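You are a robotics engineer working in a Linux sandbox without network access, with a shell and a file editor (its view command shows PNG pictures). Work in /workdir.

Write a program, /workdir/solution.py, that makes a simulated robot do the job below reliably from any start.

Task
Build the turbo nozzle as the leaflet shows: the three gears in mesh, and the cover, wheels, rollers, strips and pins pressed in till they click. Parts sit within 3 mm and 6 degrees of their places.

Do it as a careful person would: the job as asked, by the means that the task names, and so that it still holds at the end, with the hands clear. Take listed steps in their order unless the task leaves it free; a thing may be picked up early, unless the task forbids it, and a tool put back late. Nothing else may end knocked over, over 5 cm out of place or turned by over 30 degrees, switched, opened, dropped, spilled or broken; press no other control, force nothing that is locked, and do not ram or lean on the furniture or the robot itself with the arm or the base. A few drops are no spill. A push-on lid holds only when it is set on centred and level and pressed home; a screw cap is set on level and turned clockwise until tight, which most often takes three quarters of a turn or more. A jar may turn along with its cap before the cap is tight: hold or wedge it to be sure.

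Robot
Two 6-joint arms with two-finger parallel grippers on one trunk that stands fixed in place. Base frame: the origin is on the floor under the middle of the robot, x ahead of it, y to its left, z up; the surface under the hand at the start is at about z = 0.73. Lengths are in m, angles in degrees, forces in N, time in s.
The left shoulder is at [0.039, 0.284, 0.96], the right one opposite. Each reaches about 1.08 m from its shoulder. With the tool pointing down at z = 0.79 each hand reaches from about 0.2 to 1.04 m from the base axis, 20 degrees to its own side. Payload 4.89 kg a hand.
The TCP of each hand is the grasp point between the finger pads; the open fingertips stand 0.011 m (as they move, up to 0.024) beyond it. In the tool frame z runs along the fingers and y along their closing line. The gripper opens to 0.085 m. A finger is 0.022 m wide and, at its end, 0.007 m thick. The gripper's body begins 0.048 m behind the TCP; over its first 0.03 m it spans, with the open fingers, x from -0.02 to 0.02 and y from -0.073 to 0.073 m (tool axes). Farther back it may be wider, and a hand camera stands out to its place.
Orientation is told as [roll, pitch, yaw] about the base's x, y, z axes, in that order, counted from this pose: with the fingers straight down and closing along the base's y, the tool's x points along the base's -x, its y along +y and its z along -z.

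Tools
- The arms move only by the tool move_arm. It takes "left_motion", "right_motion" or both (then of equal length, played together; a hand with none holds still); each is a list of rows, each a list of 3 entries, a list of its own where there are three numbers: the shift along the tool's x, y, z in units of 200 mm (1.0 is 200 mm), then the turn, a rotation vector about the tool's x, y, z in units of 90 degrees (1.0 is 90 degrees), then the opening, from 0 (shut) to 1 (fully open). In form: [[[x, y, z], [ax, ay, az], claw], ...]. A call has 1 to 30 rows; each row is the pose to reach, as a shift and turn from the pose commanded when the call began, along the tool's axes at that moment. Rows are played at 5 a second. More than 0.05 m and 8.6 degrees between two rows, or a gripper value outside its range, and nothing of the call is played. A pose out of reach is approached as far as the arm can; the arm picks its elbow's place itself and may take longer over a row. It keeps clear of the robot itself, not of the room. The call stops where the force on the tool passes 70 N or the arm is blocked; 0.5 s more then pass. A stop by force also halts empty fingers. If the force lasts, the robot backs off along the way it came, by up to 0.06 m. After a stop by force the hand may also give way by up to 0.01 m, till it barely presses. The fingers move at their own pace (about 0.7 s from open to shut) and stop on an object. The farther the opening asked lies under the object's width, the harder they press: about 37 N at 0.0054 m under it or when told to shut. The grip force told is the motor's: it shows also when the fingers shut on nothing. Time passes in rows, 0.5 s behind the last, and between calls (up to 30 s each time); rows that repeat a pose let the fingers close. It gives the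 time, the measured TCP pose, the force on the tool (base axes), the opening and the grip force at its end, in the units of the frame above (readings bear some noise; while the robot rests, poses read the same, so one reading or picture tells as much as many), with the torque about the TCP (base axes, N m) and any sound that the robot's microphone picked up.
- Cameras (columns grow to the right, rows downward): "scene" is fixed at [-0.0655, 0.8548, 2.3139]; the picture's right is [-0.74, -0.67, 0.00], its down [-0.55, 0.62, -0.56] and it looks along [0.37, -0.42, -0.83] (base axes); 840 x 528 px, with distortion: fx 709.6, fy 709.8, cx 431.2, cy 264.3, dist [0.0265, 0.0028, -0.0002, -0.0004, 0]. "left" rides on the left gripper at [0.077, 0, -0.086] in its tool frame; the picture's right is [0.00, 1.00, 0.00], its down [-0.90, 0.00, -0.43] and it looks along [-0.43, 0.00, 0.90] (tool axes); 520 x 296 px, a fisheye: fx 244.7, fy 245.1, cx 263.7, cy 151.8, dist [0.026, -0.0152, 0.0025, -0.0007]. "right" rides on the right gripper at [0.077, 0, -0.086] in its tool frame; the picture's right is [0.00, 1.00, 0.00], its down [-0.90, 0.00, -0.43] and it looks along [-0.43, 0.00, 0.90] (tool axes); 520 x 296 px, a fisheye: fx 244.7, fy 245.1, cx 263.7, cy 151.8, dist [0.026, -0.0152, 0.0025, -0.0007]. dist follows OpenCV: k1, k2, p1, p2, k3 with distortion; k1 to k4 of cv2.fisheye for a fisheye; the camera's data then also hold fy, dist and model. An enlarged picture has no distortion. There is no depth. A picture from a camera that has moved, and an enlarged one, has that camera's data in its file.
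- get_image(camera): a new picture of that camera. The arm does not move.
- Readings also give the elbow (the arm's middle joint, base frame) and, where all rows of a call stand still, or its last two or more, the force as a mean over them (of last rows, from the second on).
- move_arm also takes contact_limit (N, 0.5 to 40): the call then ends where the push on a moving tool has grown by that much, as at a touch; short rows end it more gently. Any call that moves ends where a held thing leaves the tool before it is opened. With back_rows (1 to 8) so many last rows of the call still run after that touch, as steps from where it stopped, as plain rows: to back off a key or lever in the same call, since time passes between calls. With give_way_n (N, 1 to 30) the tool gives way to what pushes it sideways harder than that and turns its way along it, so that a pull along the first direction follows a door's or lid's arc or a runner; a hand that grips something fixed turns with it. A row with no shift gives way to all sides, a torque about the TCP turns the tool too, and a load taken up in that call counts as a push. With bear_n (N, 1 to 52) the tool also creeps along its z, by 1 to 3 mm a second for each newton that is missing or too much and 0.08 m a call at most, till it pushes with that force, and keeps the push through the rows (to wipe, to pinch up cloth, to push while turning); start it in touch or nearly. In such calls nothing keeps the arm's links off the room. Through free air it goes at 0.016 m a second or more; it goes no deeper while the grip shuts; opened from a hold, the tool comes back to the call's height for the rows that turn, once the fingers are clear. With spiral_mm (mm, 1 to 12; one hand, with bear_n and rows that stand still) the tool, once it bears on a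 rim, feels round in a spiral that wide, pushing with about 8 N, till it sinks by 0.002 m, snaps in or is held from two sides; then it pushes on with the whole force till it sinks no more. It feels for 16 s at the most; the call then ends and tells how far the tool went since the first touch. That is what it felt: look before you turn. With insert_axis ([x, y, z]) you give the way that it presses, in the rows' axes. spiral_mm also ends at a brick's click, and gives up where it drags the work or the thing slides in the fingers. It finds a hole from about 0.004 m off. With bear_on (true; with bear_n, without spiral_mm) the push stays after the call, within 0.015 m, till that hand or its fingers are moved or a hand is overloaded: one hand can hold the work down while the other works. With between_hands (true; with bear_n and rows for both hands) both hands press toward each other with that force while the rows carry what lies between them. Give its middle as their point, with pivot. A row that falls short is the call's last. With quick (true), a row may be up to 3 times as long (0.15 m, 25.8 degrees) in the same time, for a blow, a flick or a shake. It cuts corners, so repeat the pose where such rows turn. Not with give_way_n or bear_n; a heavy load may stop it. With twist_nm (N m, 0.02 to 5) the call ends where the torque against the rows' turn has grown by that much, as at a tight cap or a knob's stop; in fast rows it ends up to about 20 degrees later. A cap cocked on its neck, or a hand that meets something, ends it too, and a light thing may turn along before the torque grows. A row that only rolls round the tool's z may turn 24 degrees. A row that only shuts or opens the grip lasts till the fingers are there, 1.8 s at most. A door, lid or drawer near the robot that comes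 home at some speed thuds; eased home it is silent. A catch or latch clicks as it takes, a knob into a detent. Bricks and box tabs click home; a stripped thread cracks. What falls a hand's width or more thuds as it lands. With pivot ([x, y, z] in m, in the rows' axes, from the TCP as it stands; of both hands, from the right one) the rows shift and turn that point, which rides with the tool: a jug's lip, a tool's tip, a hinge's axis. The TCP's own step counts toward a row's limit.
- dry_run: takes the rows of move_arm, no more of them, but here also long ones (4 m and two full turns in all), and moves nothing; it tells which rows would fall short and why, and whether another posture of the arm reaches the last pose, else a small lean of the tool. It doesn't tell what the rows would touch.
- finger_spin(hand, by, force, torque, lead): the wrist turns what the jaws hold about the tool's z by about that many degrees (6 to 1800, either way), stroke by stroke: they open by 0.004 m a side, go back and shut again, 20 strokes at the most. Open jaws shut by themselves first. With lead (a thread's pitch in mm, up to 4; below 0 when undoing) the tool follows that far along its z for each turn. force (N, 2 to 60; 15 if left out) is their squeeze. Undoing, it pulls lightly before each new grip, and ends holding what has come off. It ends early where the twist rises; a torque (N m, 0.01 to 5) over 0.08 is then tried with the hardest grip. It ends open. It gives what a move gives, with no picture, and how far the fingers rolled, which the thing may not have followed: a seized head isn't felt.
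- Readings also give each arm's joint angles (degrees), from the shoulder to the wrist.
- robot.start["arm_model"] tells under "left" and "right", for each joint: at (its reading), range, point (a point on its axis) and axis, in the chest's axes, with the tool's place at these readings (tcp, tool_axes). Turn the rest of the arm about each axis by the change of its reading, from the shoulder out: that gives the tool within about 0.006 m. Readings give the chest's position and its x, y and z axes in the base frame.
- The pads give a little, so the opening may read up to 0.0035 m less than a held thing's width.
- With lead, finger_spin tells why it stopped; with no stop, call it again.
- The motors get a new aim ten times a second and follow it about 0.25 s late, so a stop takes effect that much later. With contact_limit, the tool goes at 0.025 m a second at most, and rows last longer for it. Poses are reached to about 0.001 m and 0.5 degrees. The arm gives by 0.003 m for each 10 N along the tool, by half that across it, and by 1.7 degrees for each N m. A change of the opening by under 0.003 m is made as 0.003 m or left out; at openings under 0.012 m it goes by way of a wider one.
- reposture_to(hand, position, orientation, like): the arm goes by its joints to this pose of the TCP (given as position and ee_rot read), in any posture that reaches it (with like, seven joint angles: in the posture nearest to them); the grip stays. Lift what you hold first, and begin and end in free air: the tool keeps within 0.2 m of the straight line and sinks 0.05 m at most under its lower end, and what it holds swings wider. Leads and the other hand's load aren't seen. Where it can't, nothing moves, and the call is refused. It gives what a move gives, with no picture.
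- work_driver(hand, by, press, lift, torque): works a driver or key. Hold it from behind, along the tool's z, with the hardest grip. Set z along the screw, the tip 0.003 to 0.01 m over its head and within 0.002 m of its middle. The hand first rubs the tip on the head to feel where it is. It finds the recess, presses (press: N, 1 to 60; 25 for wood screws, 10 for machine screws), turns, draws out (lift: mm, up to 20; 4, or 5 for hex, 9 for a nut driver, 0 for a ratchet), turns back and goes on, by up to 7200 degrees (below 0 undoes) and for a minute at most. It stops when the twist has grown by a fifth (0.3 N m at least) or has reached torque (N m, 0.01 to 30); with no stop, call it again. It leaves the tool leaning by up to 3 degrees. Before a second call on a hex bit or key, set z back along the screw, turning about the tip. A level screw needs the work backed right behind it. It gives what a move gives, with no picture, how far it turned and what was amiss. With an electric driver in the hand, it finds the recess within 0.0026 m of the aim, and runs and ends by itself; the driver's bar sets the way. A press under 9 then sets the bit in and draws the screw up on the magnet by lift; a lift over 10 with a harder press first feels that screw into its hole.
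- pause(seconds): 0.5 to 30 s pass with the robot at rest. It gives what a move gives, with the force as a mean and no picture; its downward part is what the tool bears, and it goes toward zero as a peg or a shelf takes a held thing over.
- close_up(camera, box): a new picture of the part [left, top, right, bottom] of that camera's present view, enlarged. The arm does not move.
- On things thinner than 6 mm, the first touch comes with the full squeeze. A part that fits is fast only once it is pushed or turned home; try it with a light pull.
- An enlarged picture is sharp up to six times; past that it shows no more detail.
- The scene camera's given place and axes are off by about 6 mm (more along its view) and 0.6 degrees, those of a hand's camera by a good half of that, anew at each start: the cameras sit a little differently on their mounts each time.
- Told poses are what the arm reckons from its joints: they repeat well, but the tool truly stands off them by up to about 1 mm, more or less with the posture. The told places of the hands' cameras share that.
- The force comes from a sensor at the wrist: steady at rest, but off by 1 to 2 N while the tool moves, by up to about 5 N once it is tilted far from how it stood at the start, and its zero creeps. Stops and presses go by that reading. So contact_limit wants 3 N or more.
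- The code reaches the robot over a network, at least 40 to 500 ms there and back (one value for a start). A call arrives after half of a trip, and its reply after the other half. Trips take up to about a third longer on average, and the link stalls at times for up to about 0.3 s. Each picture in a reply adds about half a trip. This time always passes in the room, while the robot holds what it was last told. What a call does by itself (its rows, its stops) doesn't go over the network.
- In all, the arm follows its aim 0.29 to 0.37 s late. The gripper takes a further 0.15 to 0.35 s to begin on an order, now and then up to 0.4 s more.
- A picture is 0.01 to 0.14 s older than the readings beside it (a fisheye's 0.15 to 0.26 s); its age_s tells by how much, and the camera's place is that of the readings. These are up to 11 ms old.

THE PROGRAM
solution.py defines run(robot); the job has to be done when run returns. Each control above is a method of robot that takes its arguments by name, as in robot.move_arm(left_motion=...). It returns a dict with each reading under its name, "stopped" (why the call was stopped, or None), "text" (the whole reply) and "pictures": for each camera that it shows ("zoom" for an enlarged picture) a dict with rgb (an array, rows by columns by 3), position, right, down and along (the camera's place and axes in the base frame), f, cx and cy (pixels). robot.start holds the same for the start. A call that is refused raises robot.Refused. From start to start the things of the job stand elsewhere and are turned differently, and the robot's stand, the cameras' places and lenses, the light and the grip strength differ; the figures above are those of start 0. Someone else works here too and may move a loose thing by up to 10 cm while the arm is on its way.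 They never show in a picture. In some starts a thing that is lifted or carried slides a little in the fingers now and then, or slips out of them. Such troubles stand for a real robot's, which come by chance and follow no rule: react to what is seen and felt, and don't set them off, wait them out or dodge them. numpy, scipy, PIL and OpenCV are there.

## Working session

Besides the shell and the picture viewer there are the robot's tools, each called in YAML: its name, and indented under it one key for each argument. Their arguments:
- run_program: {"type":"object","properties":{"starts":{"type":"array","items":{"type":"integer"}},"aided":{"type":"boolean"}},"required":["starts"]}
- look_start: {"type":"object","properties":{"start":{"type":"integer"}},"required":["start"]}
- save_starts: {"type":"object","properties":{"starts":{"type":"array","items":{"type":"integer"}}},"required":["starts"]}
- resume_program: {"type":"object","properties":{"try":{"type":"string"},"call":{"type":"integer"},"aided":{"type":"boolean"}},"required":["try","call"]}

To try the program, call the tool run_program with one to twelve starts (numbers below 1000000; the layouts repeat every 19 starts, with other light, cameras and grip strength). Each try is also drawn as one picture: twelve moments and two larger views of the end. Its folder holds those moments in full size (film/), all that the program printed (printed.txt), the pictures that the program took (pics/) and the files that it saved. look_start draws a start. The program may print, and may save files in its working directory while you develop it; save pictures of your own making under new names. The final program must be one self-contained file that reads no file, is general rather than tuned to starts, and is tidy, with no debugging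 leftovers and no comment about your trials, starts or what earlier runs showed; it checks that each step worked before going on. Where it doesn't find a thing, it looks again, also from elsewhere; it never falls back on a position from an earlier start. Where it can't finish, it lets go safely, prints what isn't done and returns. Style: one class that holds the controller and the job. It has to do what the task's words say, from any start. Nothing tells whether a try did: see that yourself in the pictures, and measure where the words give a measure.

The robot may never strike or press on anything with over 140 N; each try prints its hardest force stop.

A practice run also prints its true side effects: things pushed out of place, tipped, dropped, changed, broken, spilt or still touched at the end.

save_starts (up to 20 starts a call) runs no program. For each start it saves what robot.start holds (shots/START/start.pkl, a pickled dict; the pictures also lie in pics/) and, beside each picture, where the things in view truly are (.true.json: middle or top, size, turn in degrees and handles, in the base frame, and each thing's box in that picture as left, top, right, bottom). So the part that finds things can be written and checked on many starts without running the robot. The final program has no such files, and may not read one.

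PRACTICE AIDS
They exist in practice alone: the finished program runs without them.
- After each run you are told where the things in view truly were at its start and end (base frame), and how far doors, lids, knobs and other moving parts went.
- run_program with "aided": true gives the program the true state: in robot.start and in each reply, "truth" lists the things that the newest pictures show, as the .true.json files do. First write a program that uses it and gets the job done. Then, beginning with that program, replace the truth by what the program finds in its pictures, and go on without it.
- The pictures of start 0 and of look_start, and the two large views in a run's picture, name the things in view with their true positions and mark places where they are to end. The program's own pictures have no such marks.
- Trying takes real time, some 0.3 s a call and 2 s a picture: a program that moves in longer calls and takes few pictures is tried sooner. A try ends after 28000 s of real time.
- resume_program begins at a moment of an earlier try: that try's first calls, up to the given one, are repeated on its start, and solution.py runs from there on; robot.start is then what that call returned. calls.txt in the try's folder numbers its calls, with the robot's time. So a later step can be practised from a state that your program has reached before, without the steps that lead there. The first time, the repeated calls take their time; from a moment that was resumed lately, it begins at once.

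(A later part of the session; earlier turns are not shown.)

View /workdir/pics/a.png

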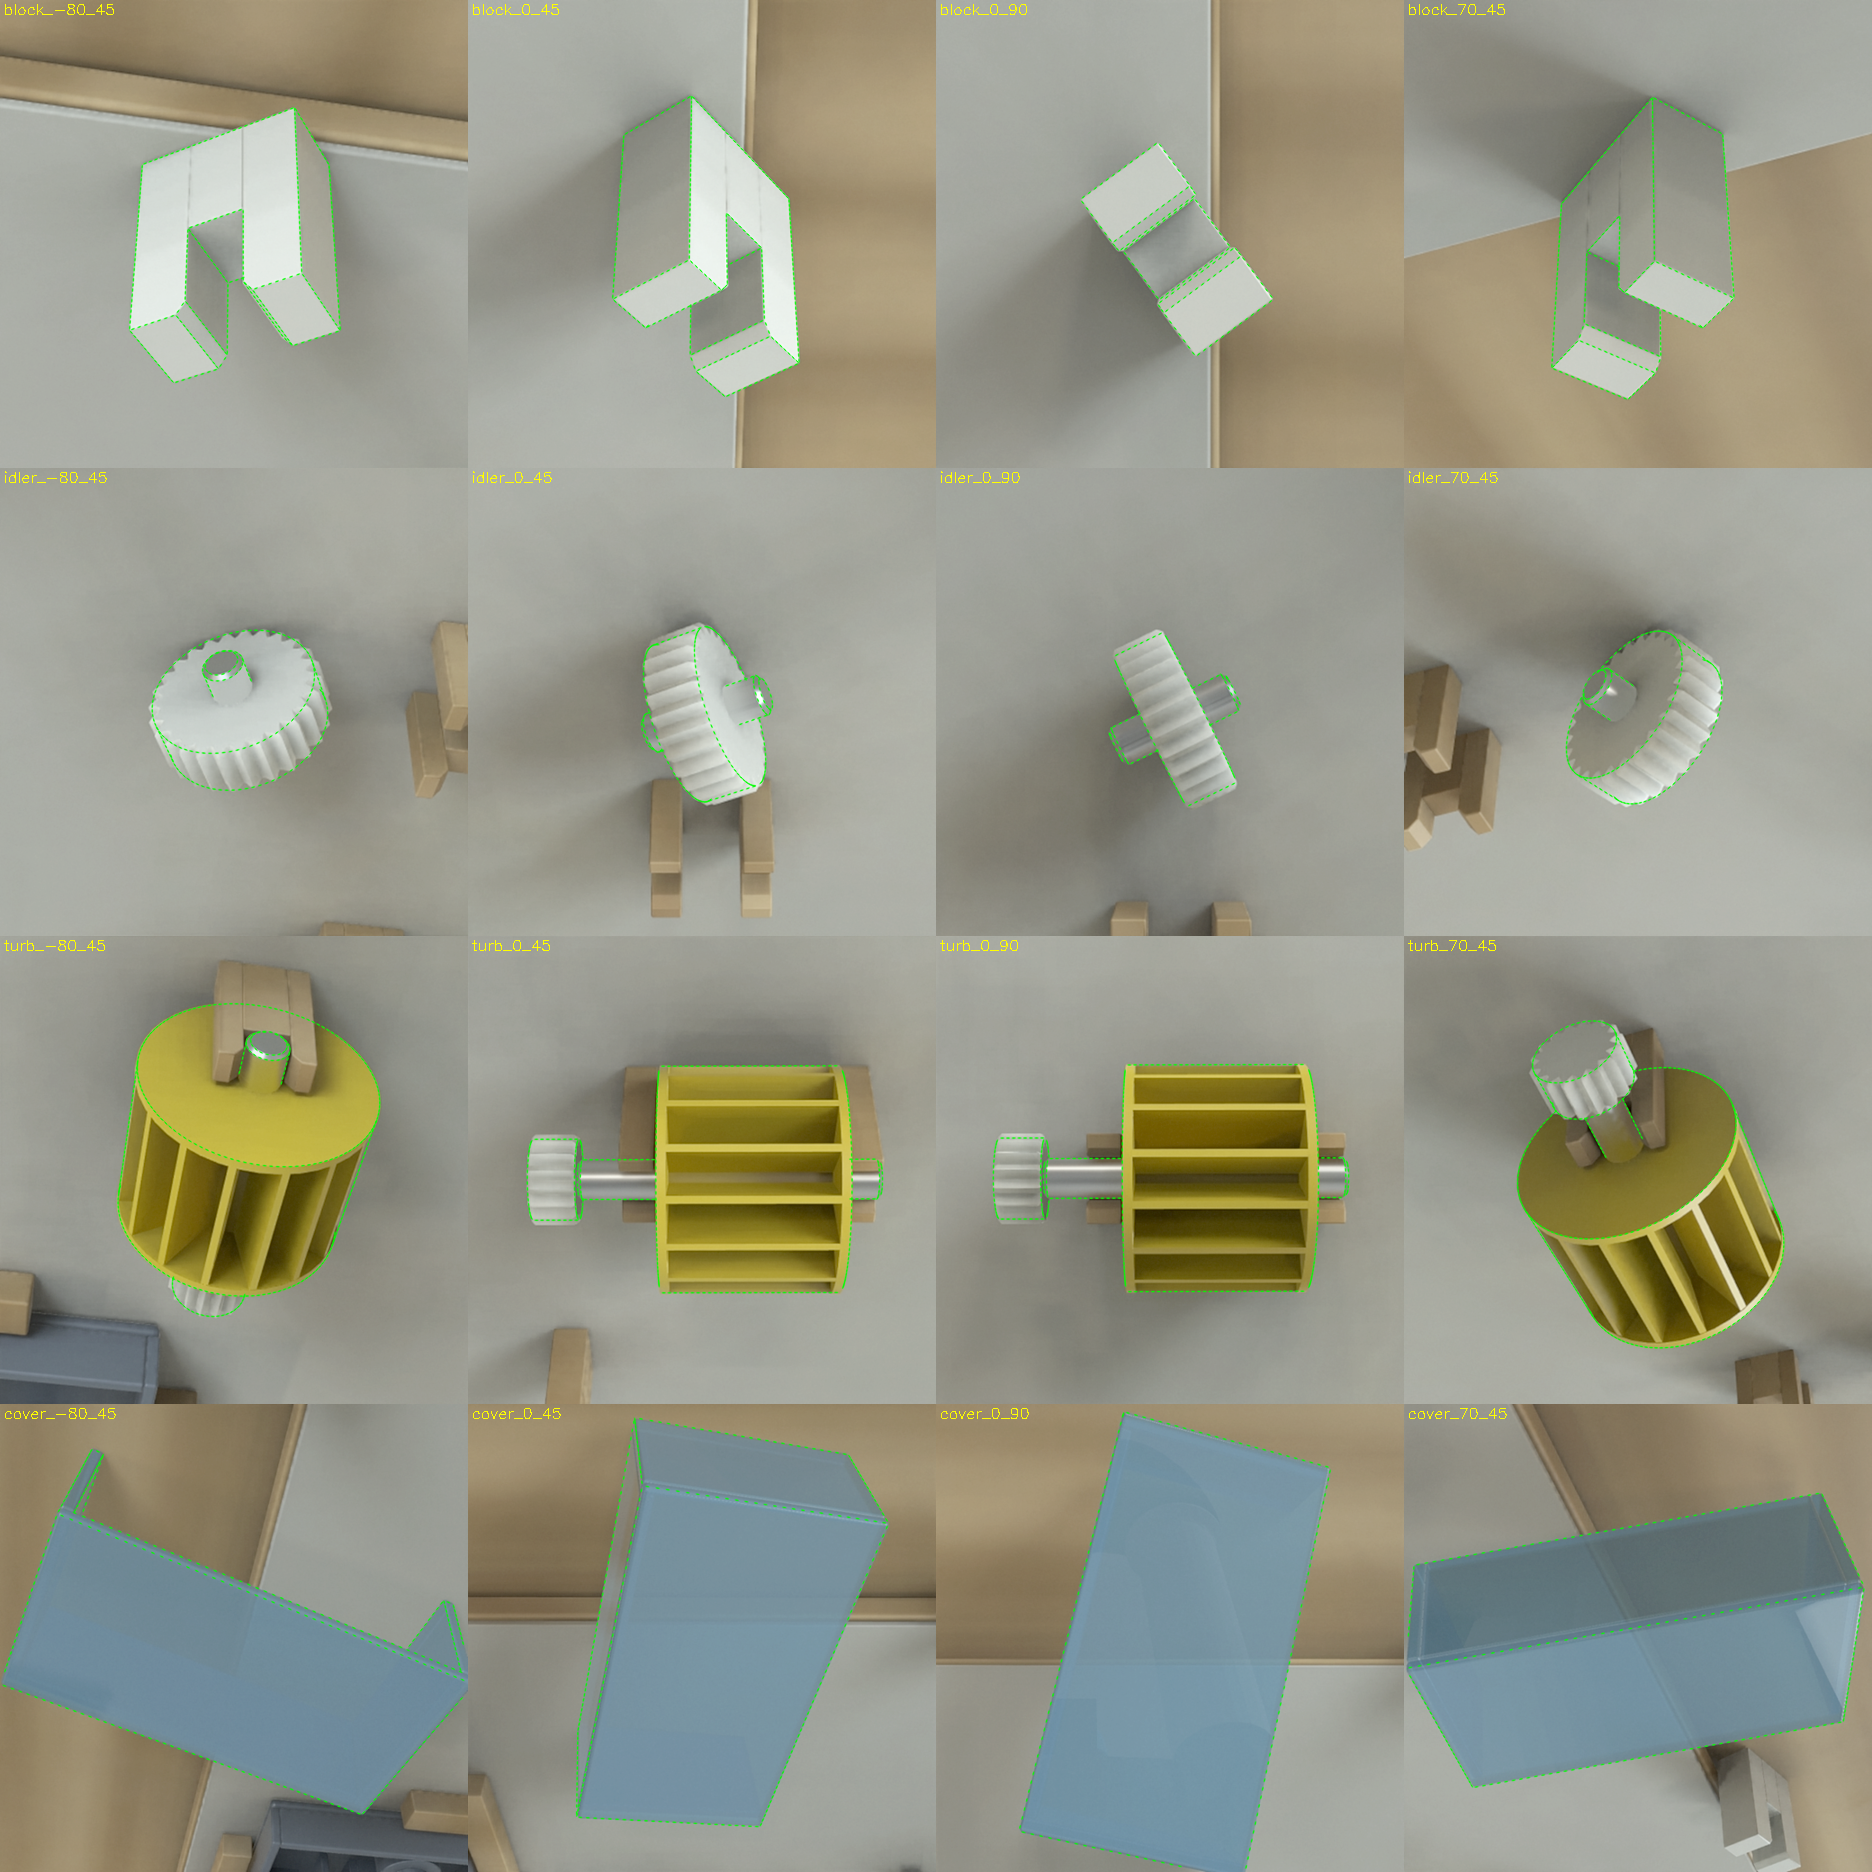

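View /workdir/pics/b.png

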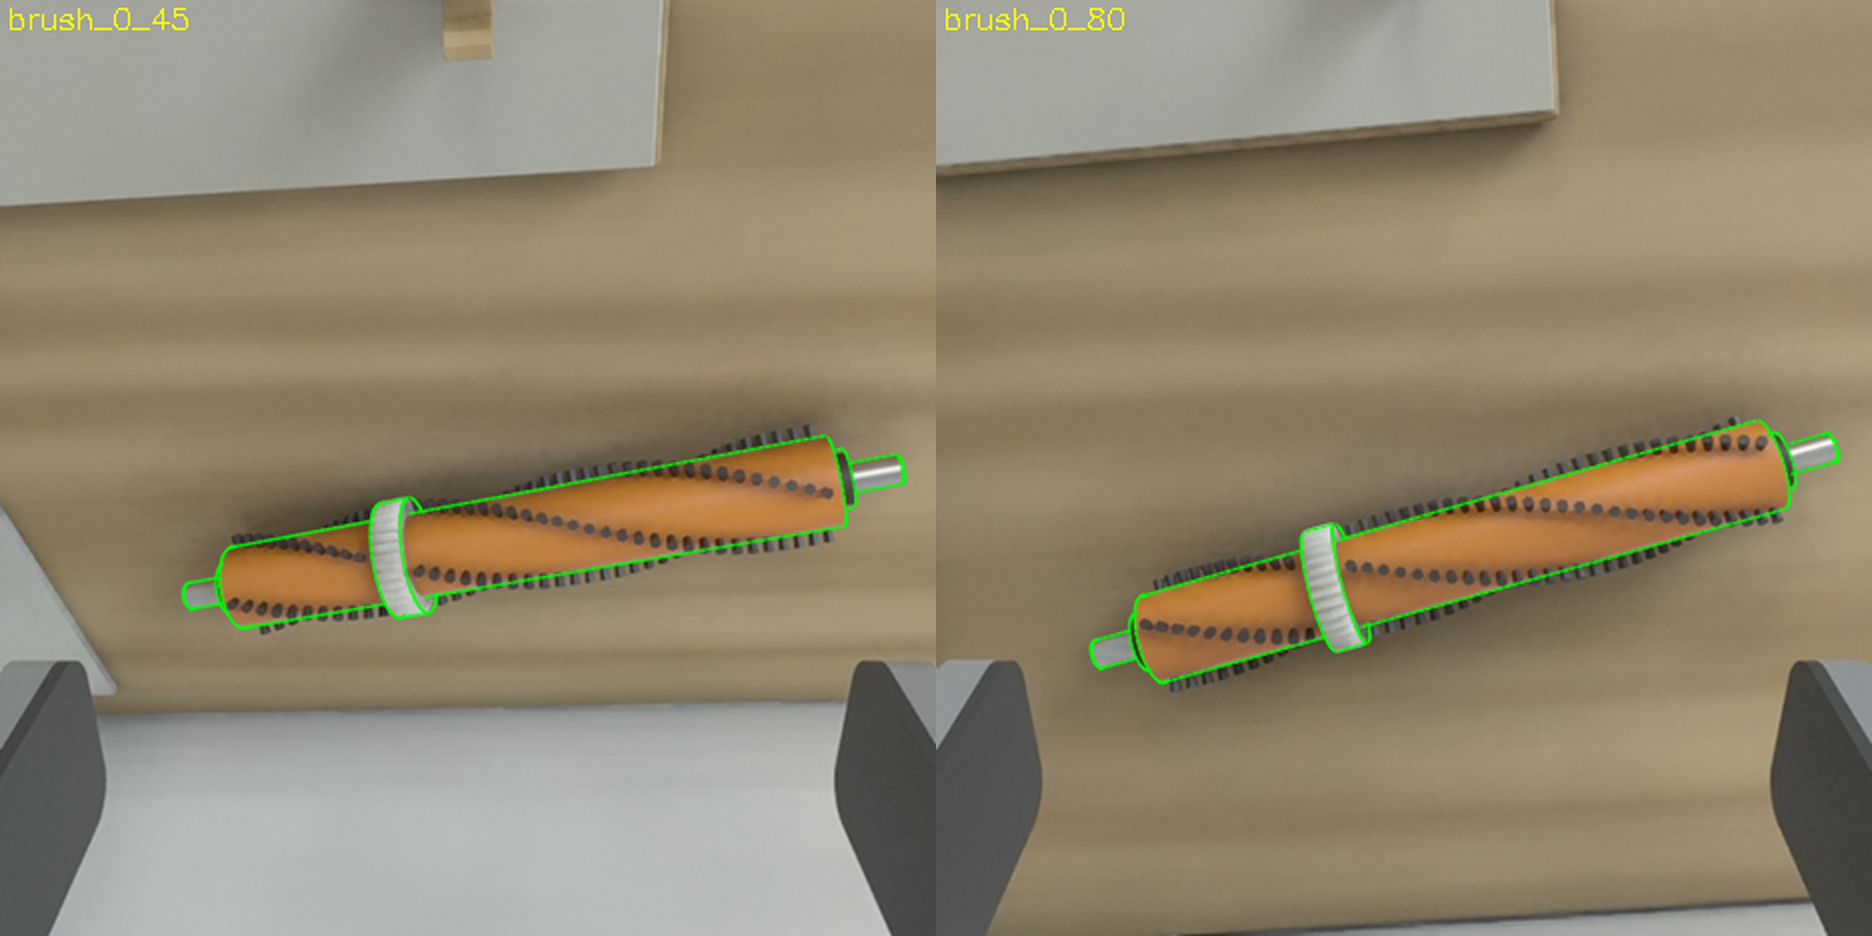

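```bash
cd /workdir; ls; ls dev runs shots; wc -l dev/*.py; cat dev/a_geo.py
```

```text
dev
pics
runs
shots
solution.py
start0
dev:
a_geo.py
base.py
c_vis.py
devtools.py
fixL.pkl
h.pkl
hmodel.py
mont.py
pfit.py
pmodel.py
t1.py
t2.py
t3.py
t4.py
tri.py

runs:
002_start1
003_start0
004_start0
005_start0
006_start0
007_start0
007_start1
007_start2
008_start0

shots:
0
1
10
11
12
13
14
15
16
17
18
2
3
4
5
6
7
8
9
  184 dev/a_geo.py
   44 dev/base.py
  156 dev/c_vis.py
   24 dev/devtools.py
   36 dev/hmodel.py
   20 dev/mont.py
   49 dev/pfit.py
   26 dev/pmodel.py
   12 dev/t1.py
   15 dev/t2.py
   23 dev/t3.py
   30 dev/t4.py
   51 dev/tri.py
  670 total
from types import SimpleNamespace as Record

import cv2
import numpy as np
from scipy.optimize import least_squares
from scipy.spatial import cKDTree
from scipy.spatial.transform import Rotation

X, Y, Z = np.eye(3)


# ---------------------------------------------------------------- poses (4 x 4, mm, degrees)

def unit(v):
    return v / np.maximum(np.linalg.norm(v, axis=-1, keepdims=True), 1e-9)


def pose(rotation=None, position=(0, 0, 0)):
    T = np.eye(4)
    if rotation is not None:
        T[:3, :3] = rotation
    T[:3, 3] = position
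    return T


def spin(axis, degrees):
    return cv2.Rodrigues(np.asarray(axis, float) * np.radians(degrees))[0]


def turn(axis, degrees):
    return pose(spin(axis, degrees))


def shift(*offset):
    return pose(None, np.ravel(offset))


def inverse(T):
    return pose(T[:3, :3].T, -T[:3, :3].T @ T[:3, 3])


def carry(T, points):
    return points @ T[:3, :3].T + T[:3, 3]


def rotvec(R):
    return Rotation.from_matrix(R[:3, :3]).as_rotvec(degrees=True)


def nudged(T, step):
    """T shifted by step[:3] and turned about its own origin by the rotation vector step[3:]."""
    return pose(spin(step[3:], 1) @ T[:3, :3], T[:3, 3] + step[:3])


def difference(A, B):
    """The step that takes pose A to pose B."""
    return np.r_[B[:3, 3] - A[:3, 3], rotvec(B[:3, :3] @ A[:3, :3].T)]


def angle_between(a, b):
    return np.degrees(np.arccos(np.clip(np.dot(unit(a), unit(b)), -1, 1)))


# ---------------------------------------------------------------- shapes built from convex solids

def along(axis, s, u, v):
    """Points from a coordinate s on an axis and coordinates u, v on the two other axes."""
    columns = list(np.broadcast_arrays(u, v, s))
    columns.insert(axis, columns.pop())
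    return np.stack(columns, -1).astype(float)


def prism(axis, outline, low, high, colour=None):
    outline = np.array(outline, float)
    bottom, top = (along(axis, s, *outline.T) for s in (low, high))
    sides = np.roll(outline, -1, 0) - outline
    normals = unit(along(axis, 0, sides[:, 1], -sides[:, 0]))
    normals *= np.sign(np.sum(normals * (bottom - bottom.mean(0)), 1))[:, None]
    normals = np.vstack([normals, -np.eye(3)[axis], np.eye(3)[axis]])
    corners = np.vstack([bottom, top])
    lines = [*zip(bottom, np.roll(bottom, -1, 0)), *zip(top, np.roll(top, -1, 0)), *zip(bottom, top)]
    return Record(normals=normals, offsets=(corners @ normals.T).max(0), corners=corners, lines=lines,
                  profile=None, colour=colour)


def box(x, y, z, colour=None):
    return prism(2, [(x[0], y[0]), (x[1], y[0]), (x[1], y[1]), (x[0], y[1])], min(z), max(z), colour)


def lathe(axis, profile, centre=(0, 0), colour=None, bores=()):
    """A turned solid; profile and bores list (place along the axis, radius)."""
    profile = np.array(profile, float)
    angles = np.arange(16) * np.pi / 8
    corners = np.vstack([along(axis, s, centre[0] + r * np.cos(angles), centre[1] + r * np.sin(angles))
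                         for s, r in profile])
    slopes = np.diff(profile[:, 1]) / np.diff(profile[:, 0])
    facets = [unit(along(axis, -k, np.cos(angles + np.pi / 16), np.sin(angles + np.pi / 16))) for k in slopes]
    normals = np.vstack(facets + [-np.eye(3)[axis], np.eye(3)[axis]])
    return Record(normals=normals, offsets=(corners @ normals.T).max(0), corners=corners, lines=[],
                  profile=profile, slopes=slopes, axis=axis, centre=np.array(centre, float), bores=bores,
                  colour=colour)


def depth_outside(solid, points):
    """Roughly how far points lie outside a solid (negative inside)."""
    if solid.profile is None:
        return (points @ solid.normals.T - solid.offsets).max(-1)
    s, ends = points[..., solid.axis], solid.profile[[0, -1], 0]
    radius = np.linalg.norm(np.delete(points, solid.axis, -1) - solid.centre, axis=-1)
    return np.maximum(radius - np.interp(s, *solid.profile.T), np.maximum(ends[0] - s, s - ends[1]))


def spaced(length, step):
    count = max(1, int(length / step + 0.5))
    return (np.arange(count) + 0.5) / count


def circle(solid, s, radius, step):
    a = spaced(max(2 * np.pi * radius, 10 * step), step) * 2 * np.pi
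    return (along(solid.axis, s, solid.centre[0] + radius * np.cos(a), solid.centre[1] + radius * np.sin(a)),
            along(solid.axis, 0, -np.sin(a), np.cos(a)))


def shape(solids, step=2.0):
    """A union of solids with points and tangents along its creases, ready for matching to pictures."""
    edges, marks = [], []
    for solid in solids:
        for a, b in solid.lines:
            t = spaced(np.linalg.norm(b - a), step)[:, None]
            edges.append((a + t * (b - a), unit(b - a) + 0 * t))
        if solid.profile is not None:
            edges += [circle(solid, s, r, step) for s, r in solid.profile]
            marks += [circle(solid, s, r, step) for s, r in solid.bores]
    points, tangents = (np.vstack(a) for a in zip(*edges))
    u = unit(np.cross(tangents, [0.31, 0.53, 0.79]))
    v = np.cross(tangents, u)
    a = np.arange(16)[:, None, None] * np.pi / 8
    probes = points + 0.1 * (np.cos(a) * u + np.sin(a) * v)
    filled = np.zeros(probes.shape[:2], bool)
    for solid in solids:
        near = depth_outside(solid, points) < 0.2
        filled[:, near] |= depth_outside(solid, probes[:, near]) < 1e-6
    crease = ~np.isin(filled.sum(0), (8, 16))
    for first, second in cKDTree(np.c_[points, np.abs(tangents)]).query_pairs(0.05):
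        crease[max(first, second)] = False
    points, tangents = (np.vstack(a) for a in zip((points[crease], tangents[crease]), *marks))
    return Record(solids=solids, step=step, points=points, tangents=tangents,
                  corners=np.vstack([s.corners for s in solids]),
                  normals=np.vstack([s.normals for s in solids]).astype(np.float32),
                  offsets=np.concatenate([s.offsets for s in solids]).astype(np.float32),
                  starts=np.cumsum([0] + [len(s.offsets) for s in solids[:-1]]))


def contours(model, eye):
    """Points and tangents of all lines of a shape that may show from an eye in its own frame."""
    found = [(model.points, model.tangents)]
    for solid in model.solids:
        if solid.profile is None:
            continue
        across = np.delete(eye, solid.axis) - solid.centre
        for (s0, r0), (s1, r1), slope in zip(solid.profile, solid.profile[1:], solid.slopes):
            cosine = (r0 + slope * (eye[solid.axis] - s0)) / max(np.hypot(*across), 1e-6)
            if abs(cosine) < 1 and s1 - s0 > 0.9 * model.step:
                t = spaced(s1 - s0, model.step)
                for side in (-1, 1):
                    a = np.arctan2(across[1], across[0]) + side * np.arccos(cosine)
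                    r = r0 + t * (r1 - r0)
                    found.append((along(solid.axis, s0 + t * (s1 - s0), solid.centre[0] + r * np.cos(a),
                                        solid.centre[1] + r * np.sin(a)),
                                  unit(along(solid.axis, 1 + 0 * t, slope * np.cos(a), slope * np.sin(a)))))
    return tuple(np.vstack(a) for a in zip(*found))


def hidden(model, points, eye, margin=-0.1):
    """Which points the shape (grown by a margin) hides from an eye; all in the shape's frame."""
    room = model.offsets + np.float32(margin) - model.normals @ eye.astype(np.float32)
    result = np.zeros(len(points), bool)
    for i in range(0, len(points), 500):
        rate = model.normals @ (points[i:i + 500] - eye).T.astype(np.float32)
        reach = room[:, None] / np.where(np.abs(rate) < 1e-6, np.float32(1e-6), rate)
        enters = np.maximum.reduceat(np.where(rate <= -1e-6, reach, 0), model.starts)
        leaves = np.minimum.reduceat(np.where(rate > -1e-6, reach, 1), model.starts)
        result[i:i + 500] = (enters < np.minimum(leaves, 1)).any(0)
    return result
```

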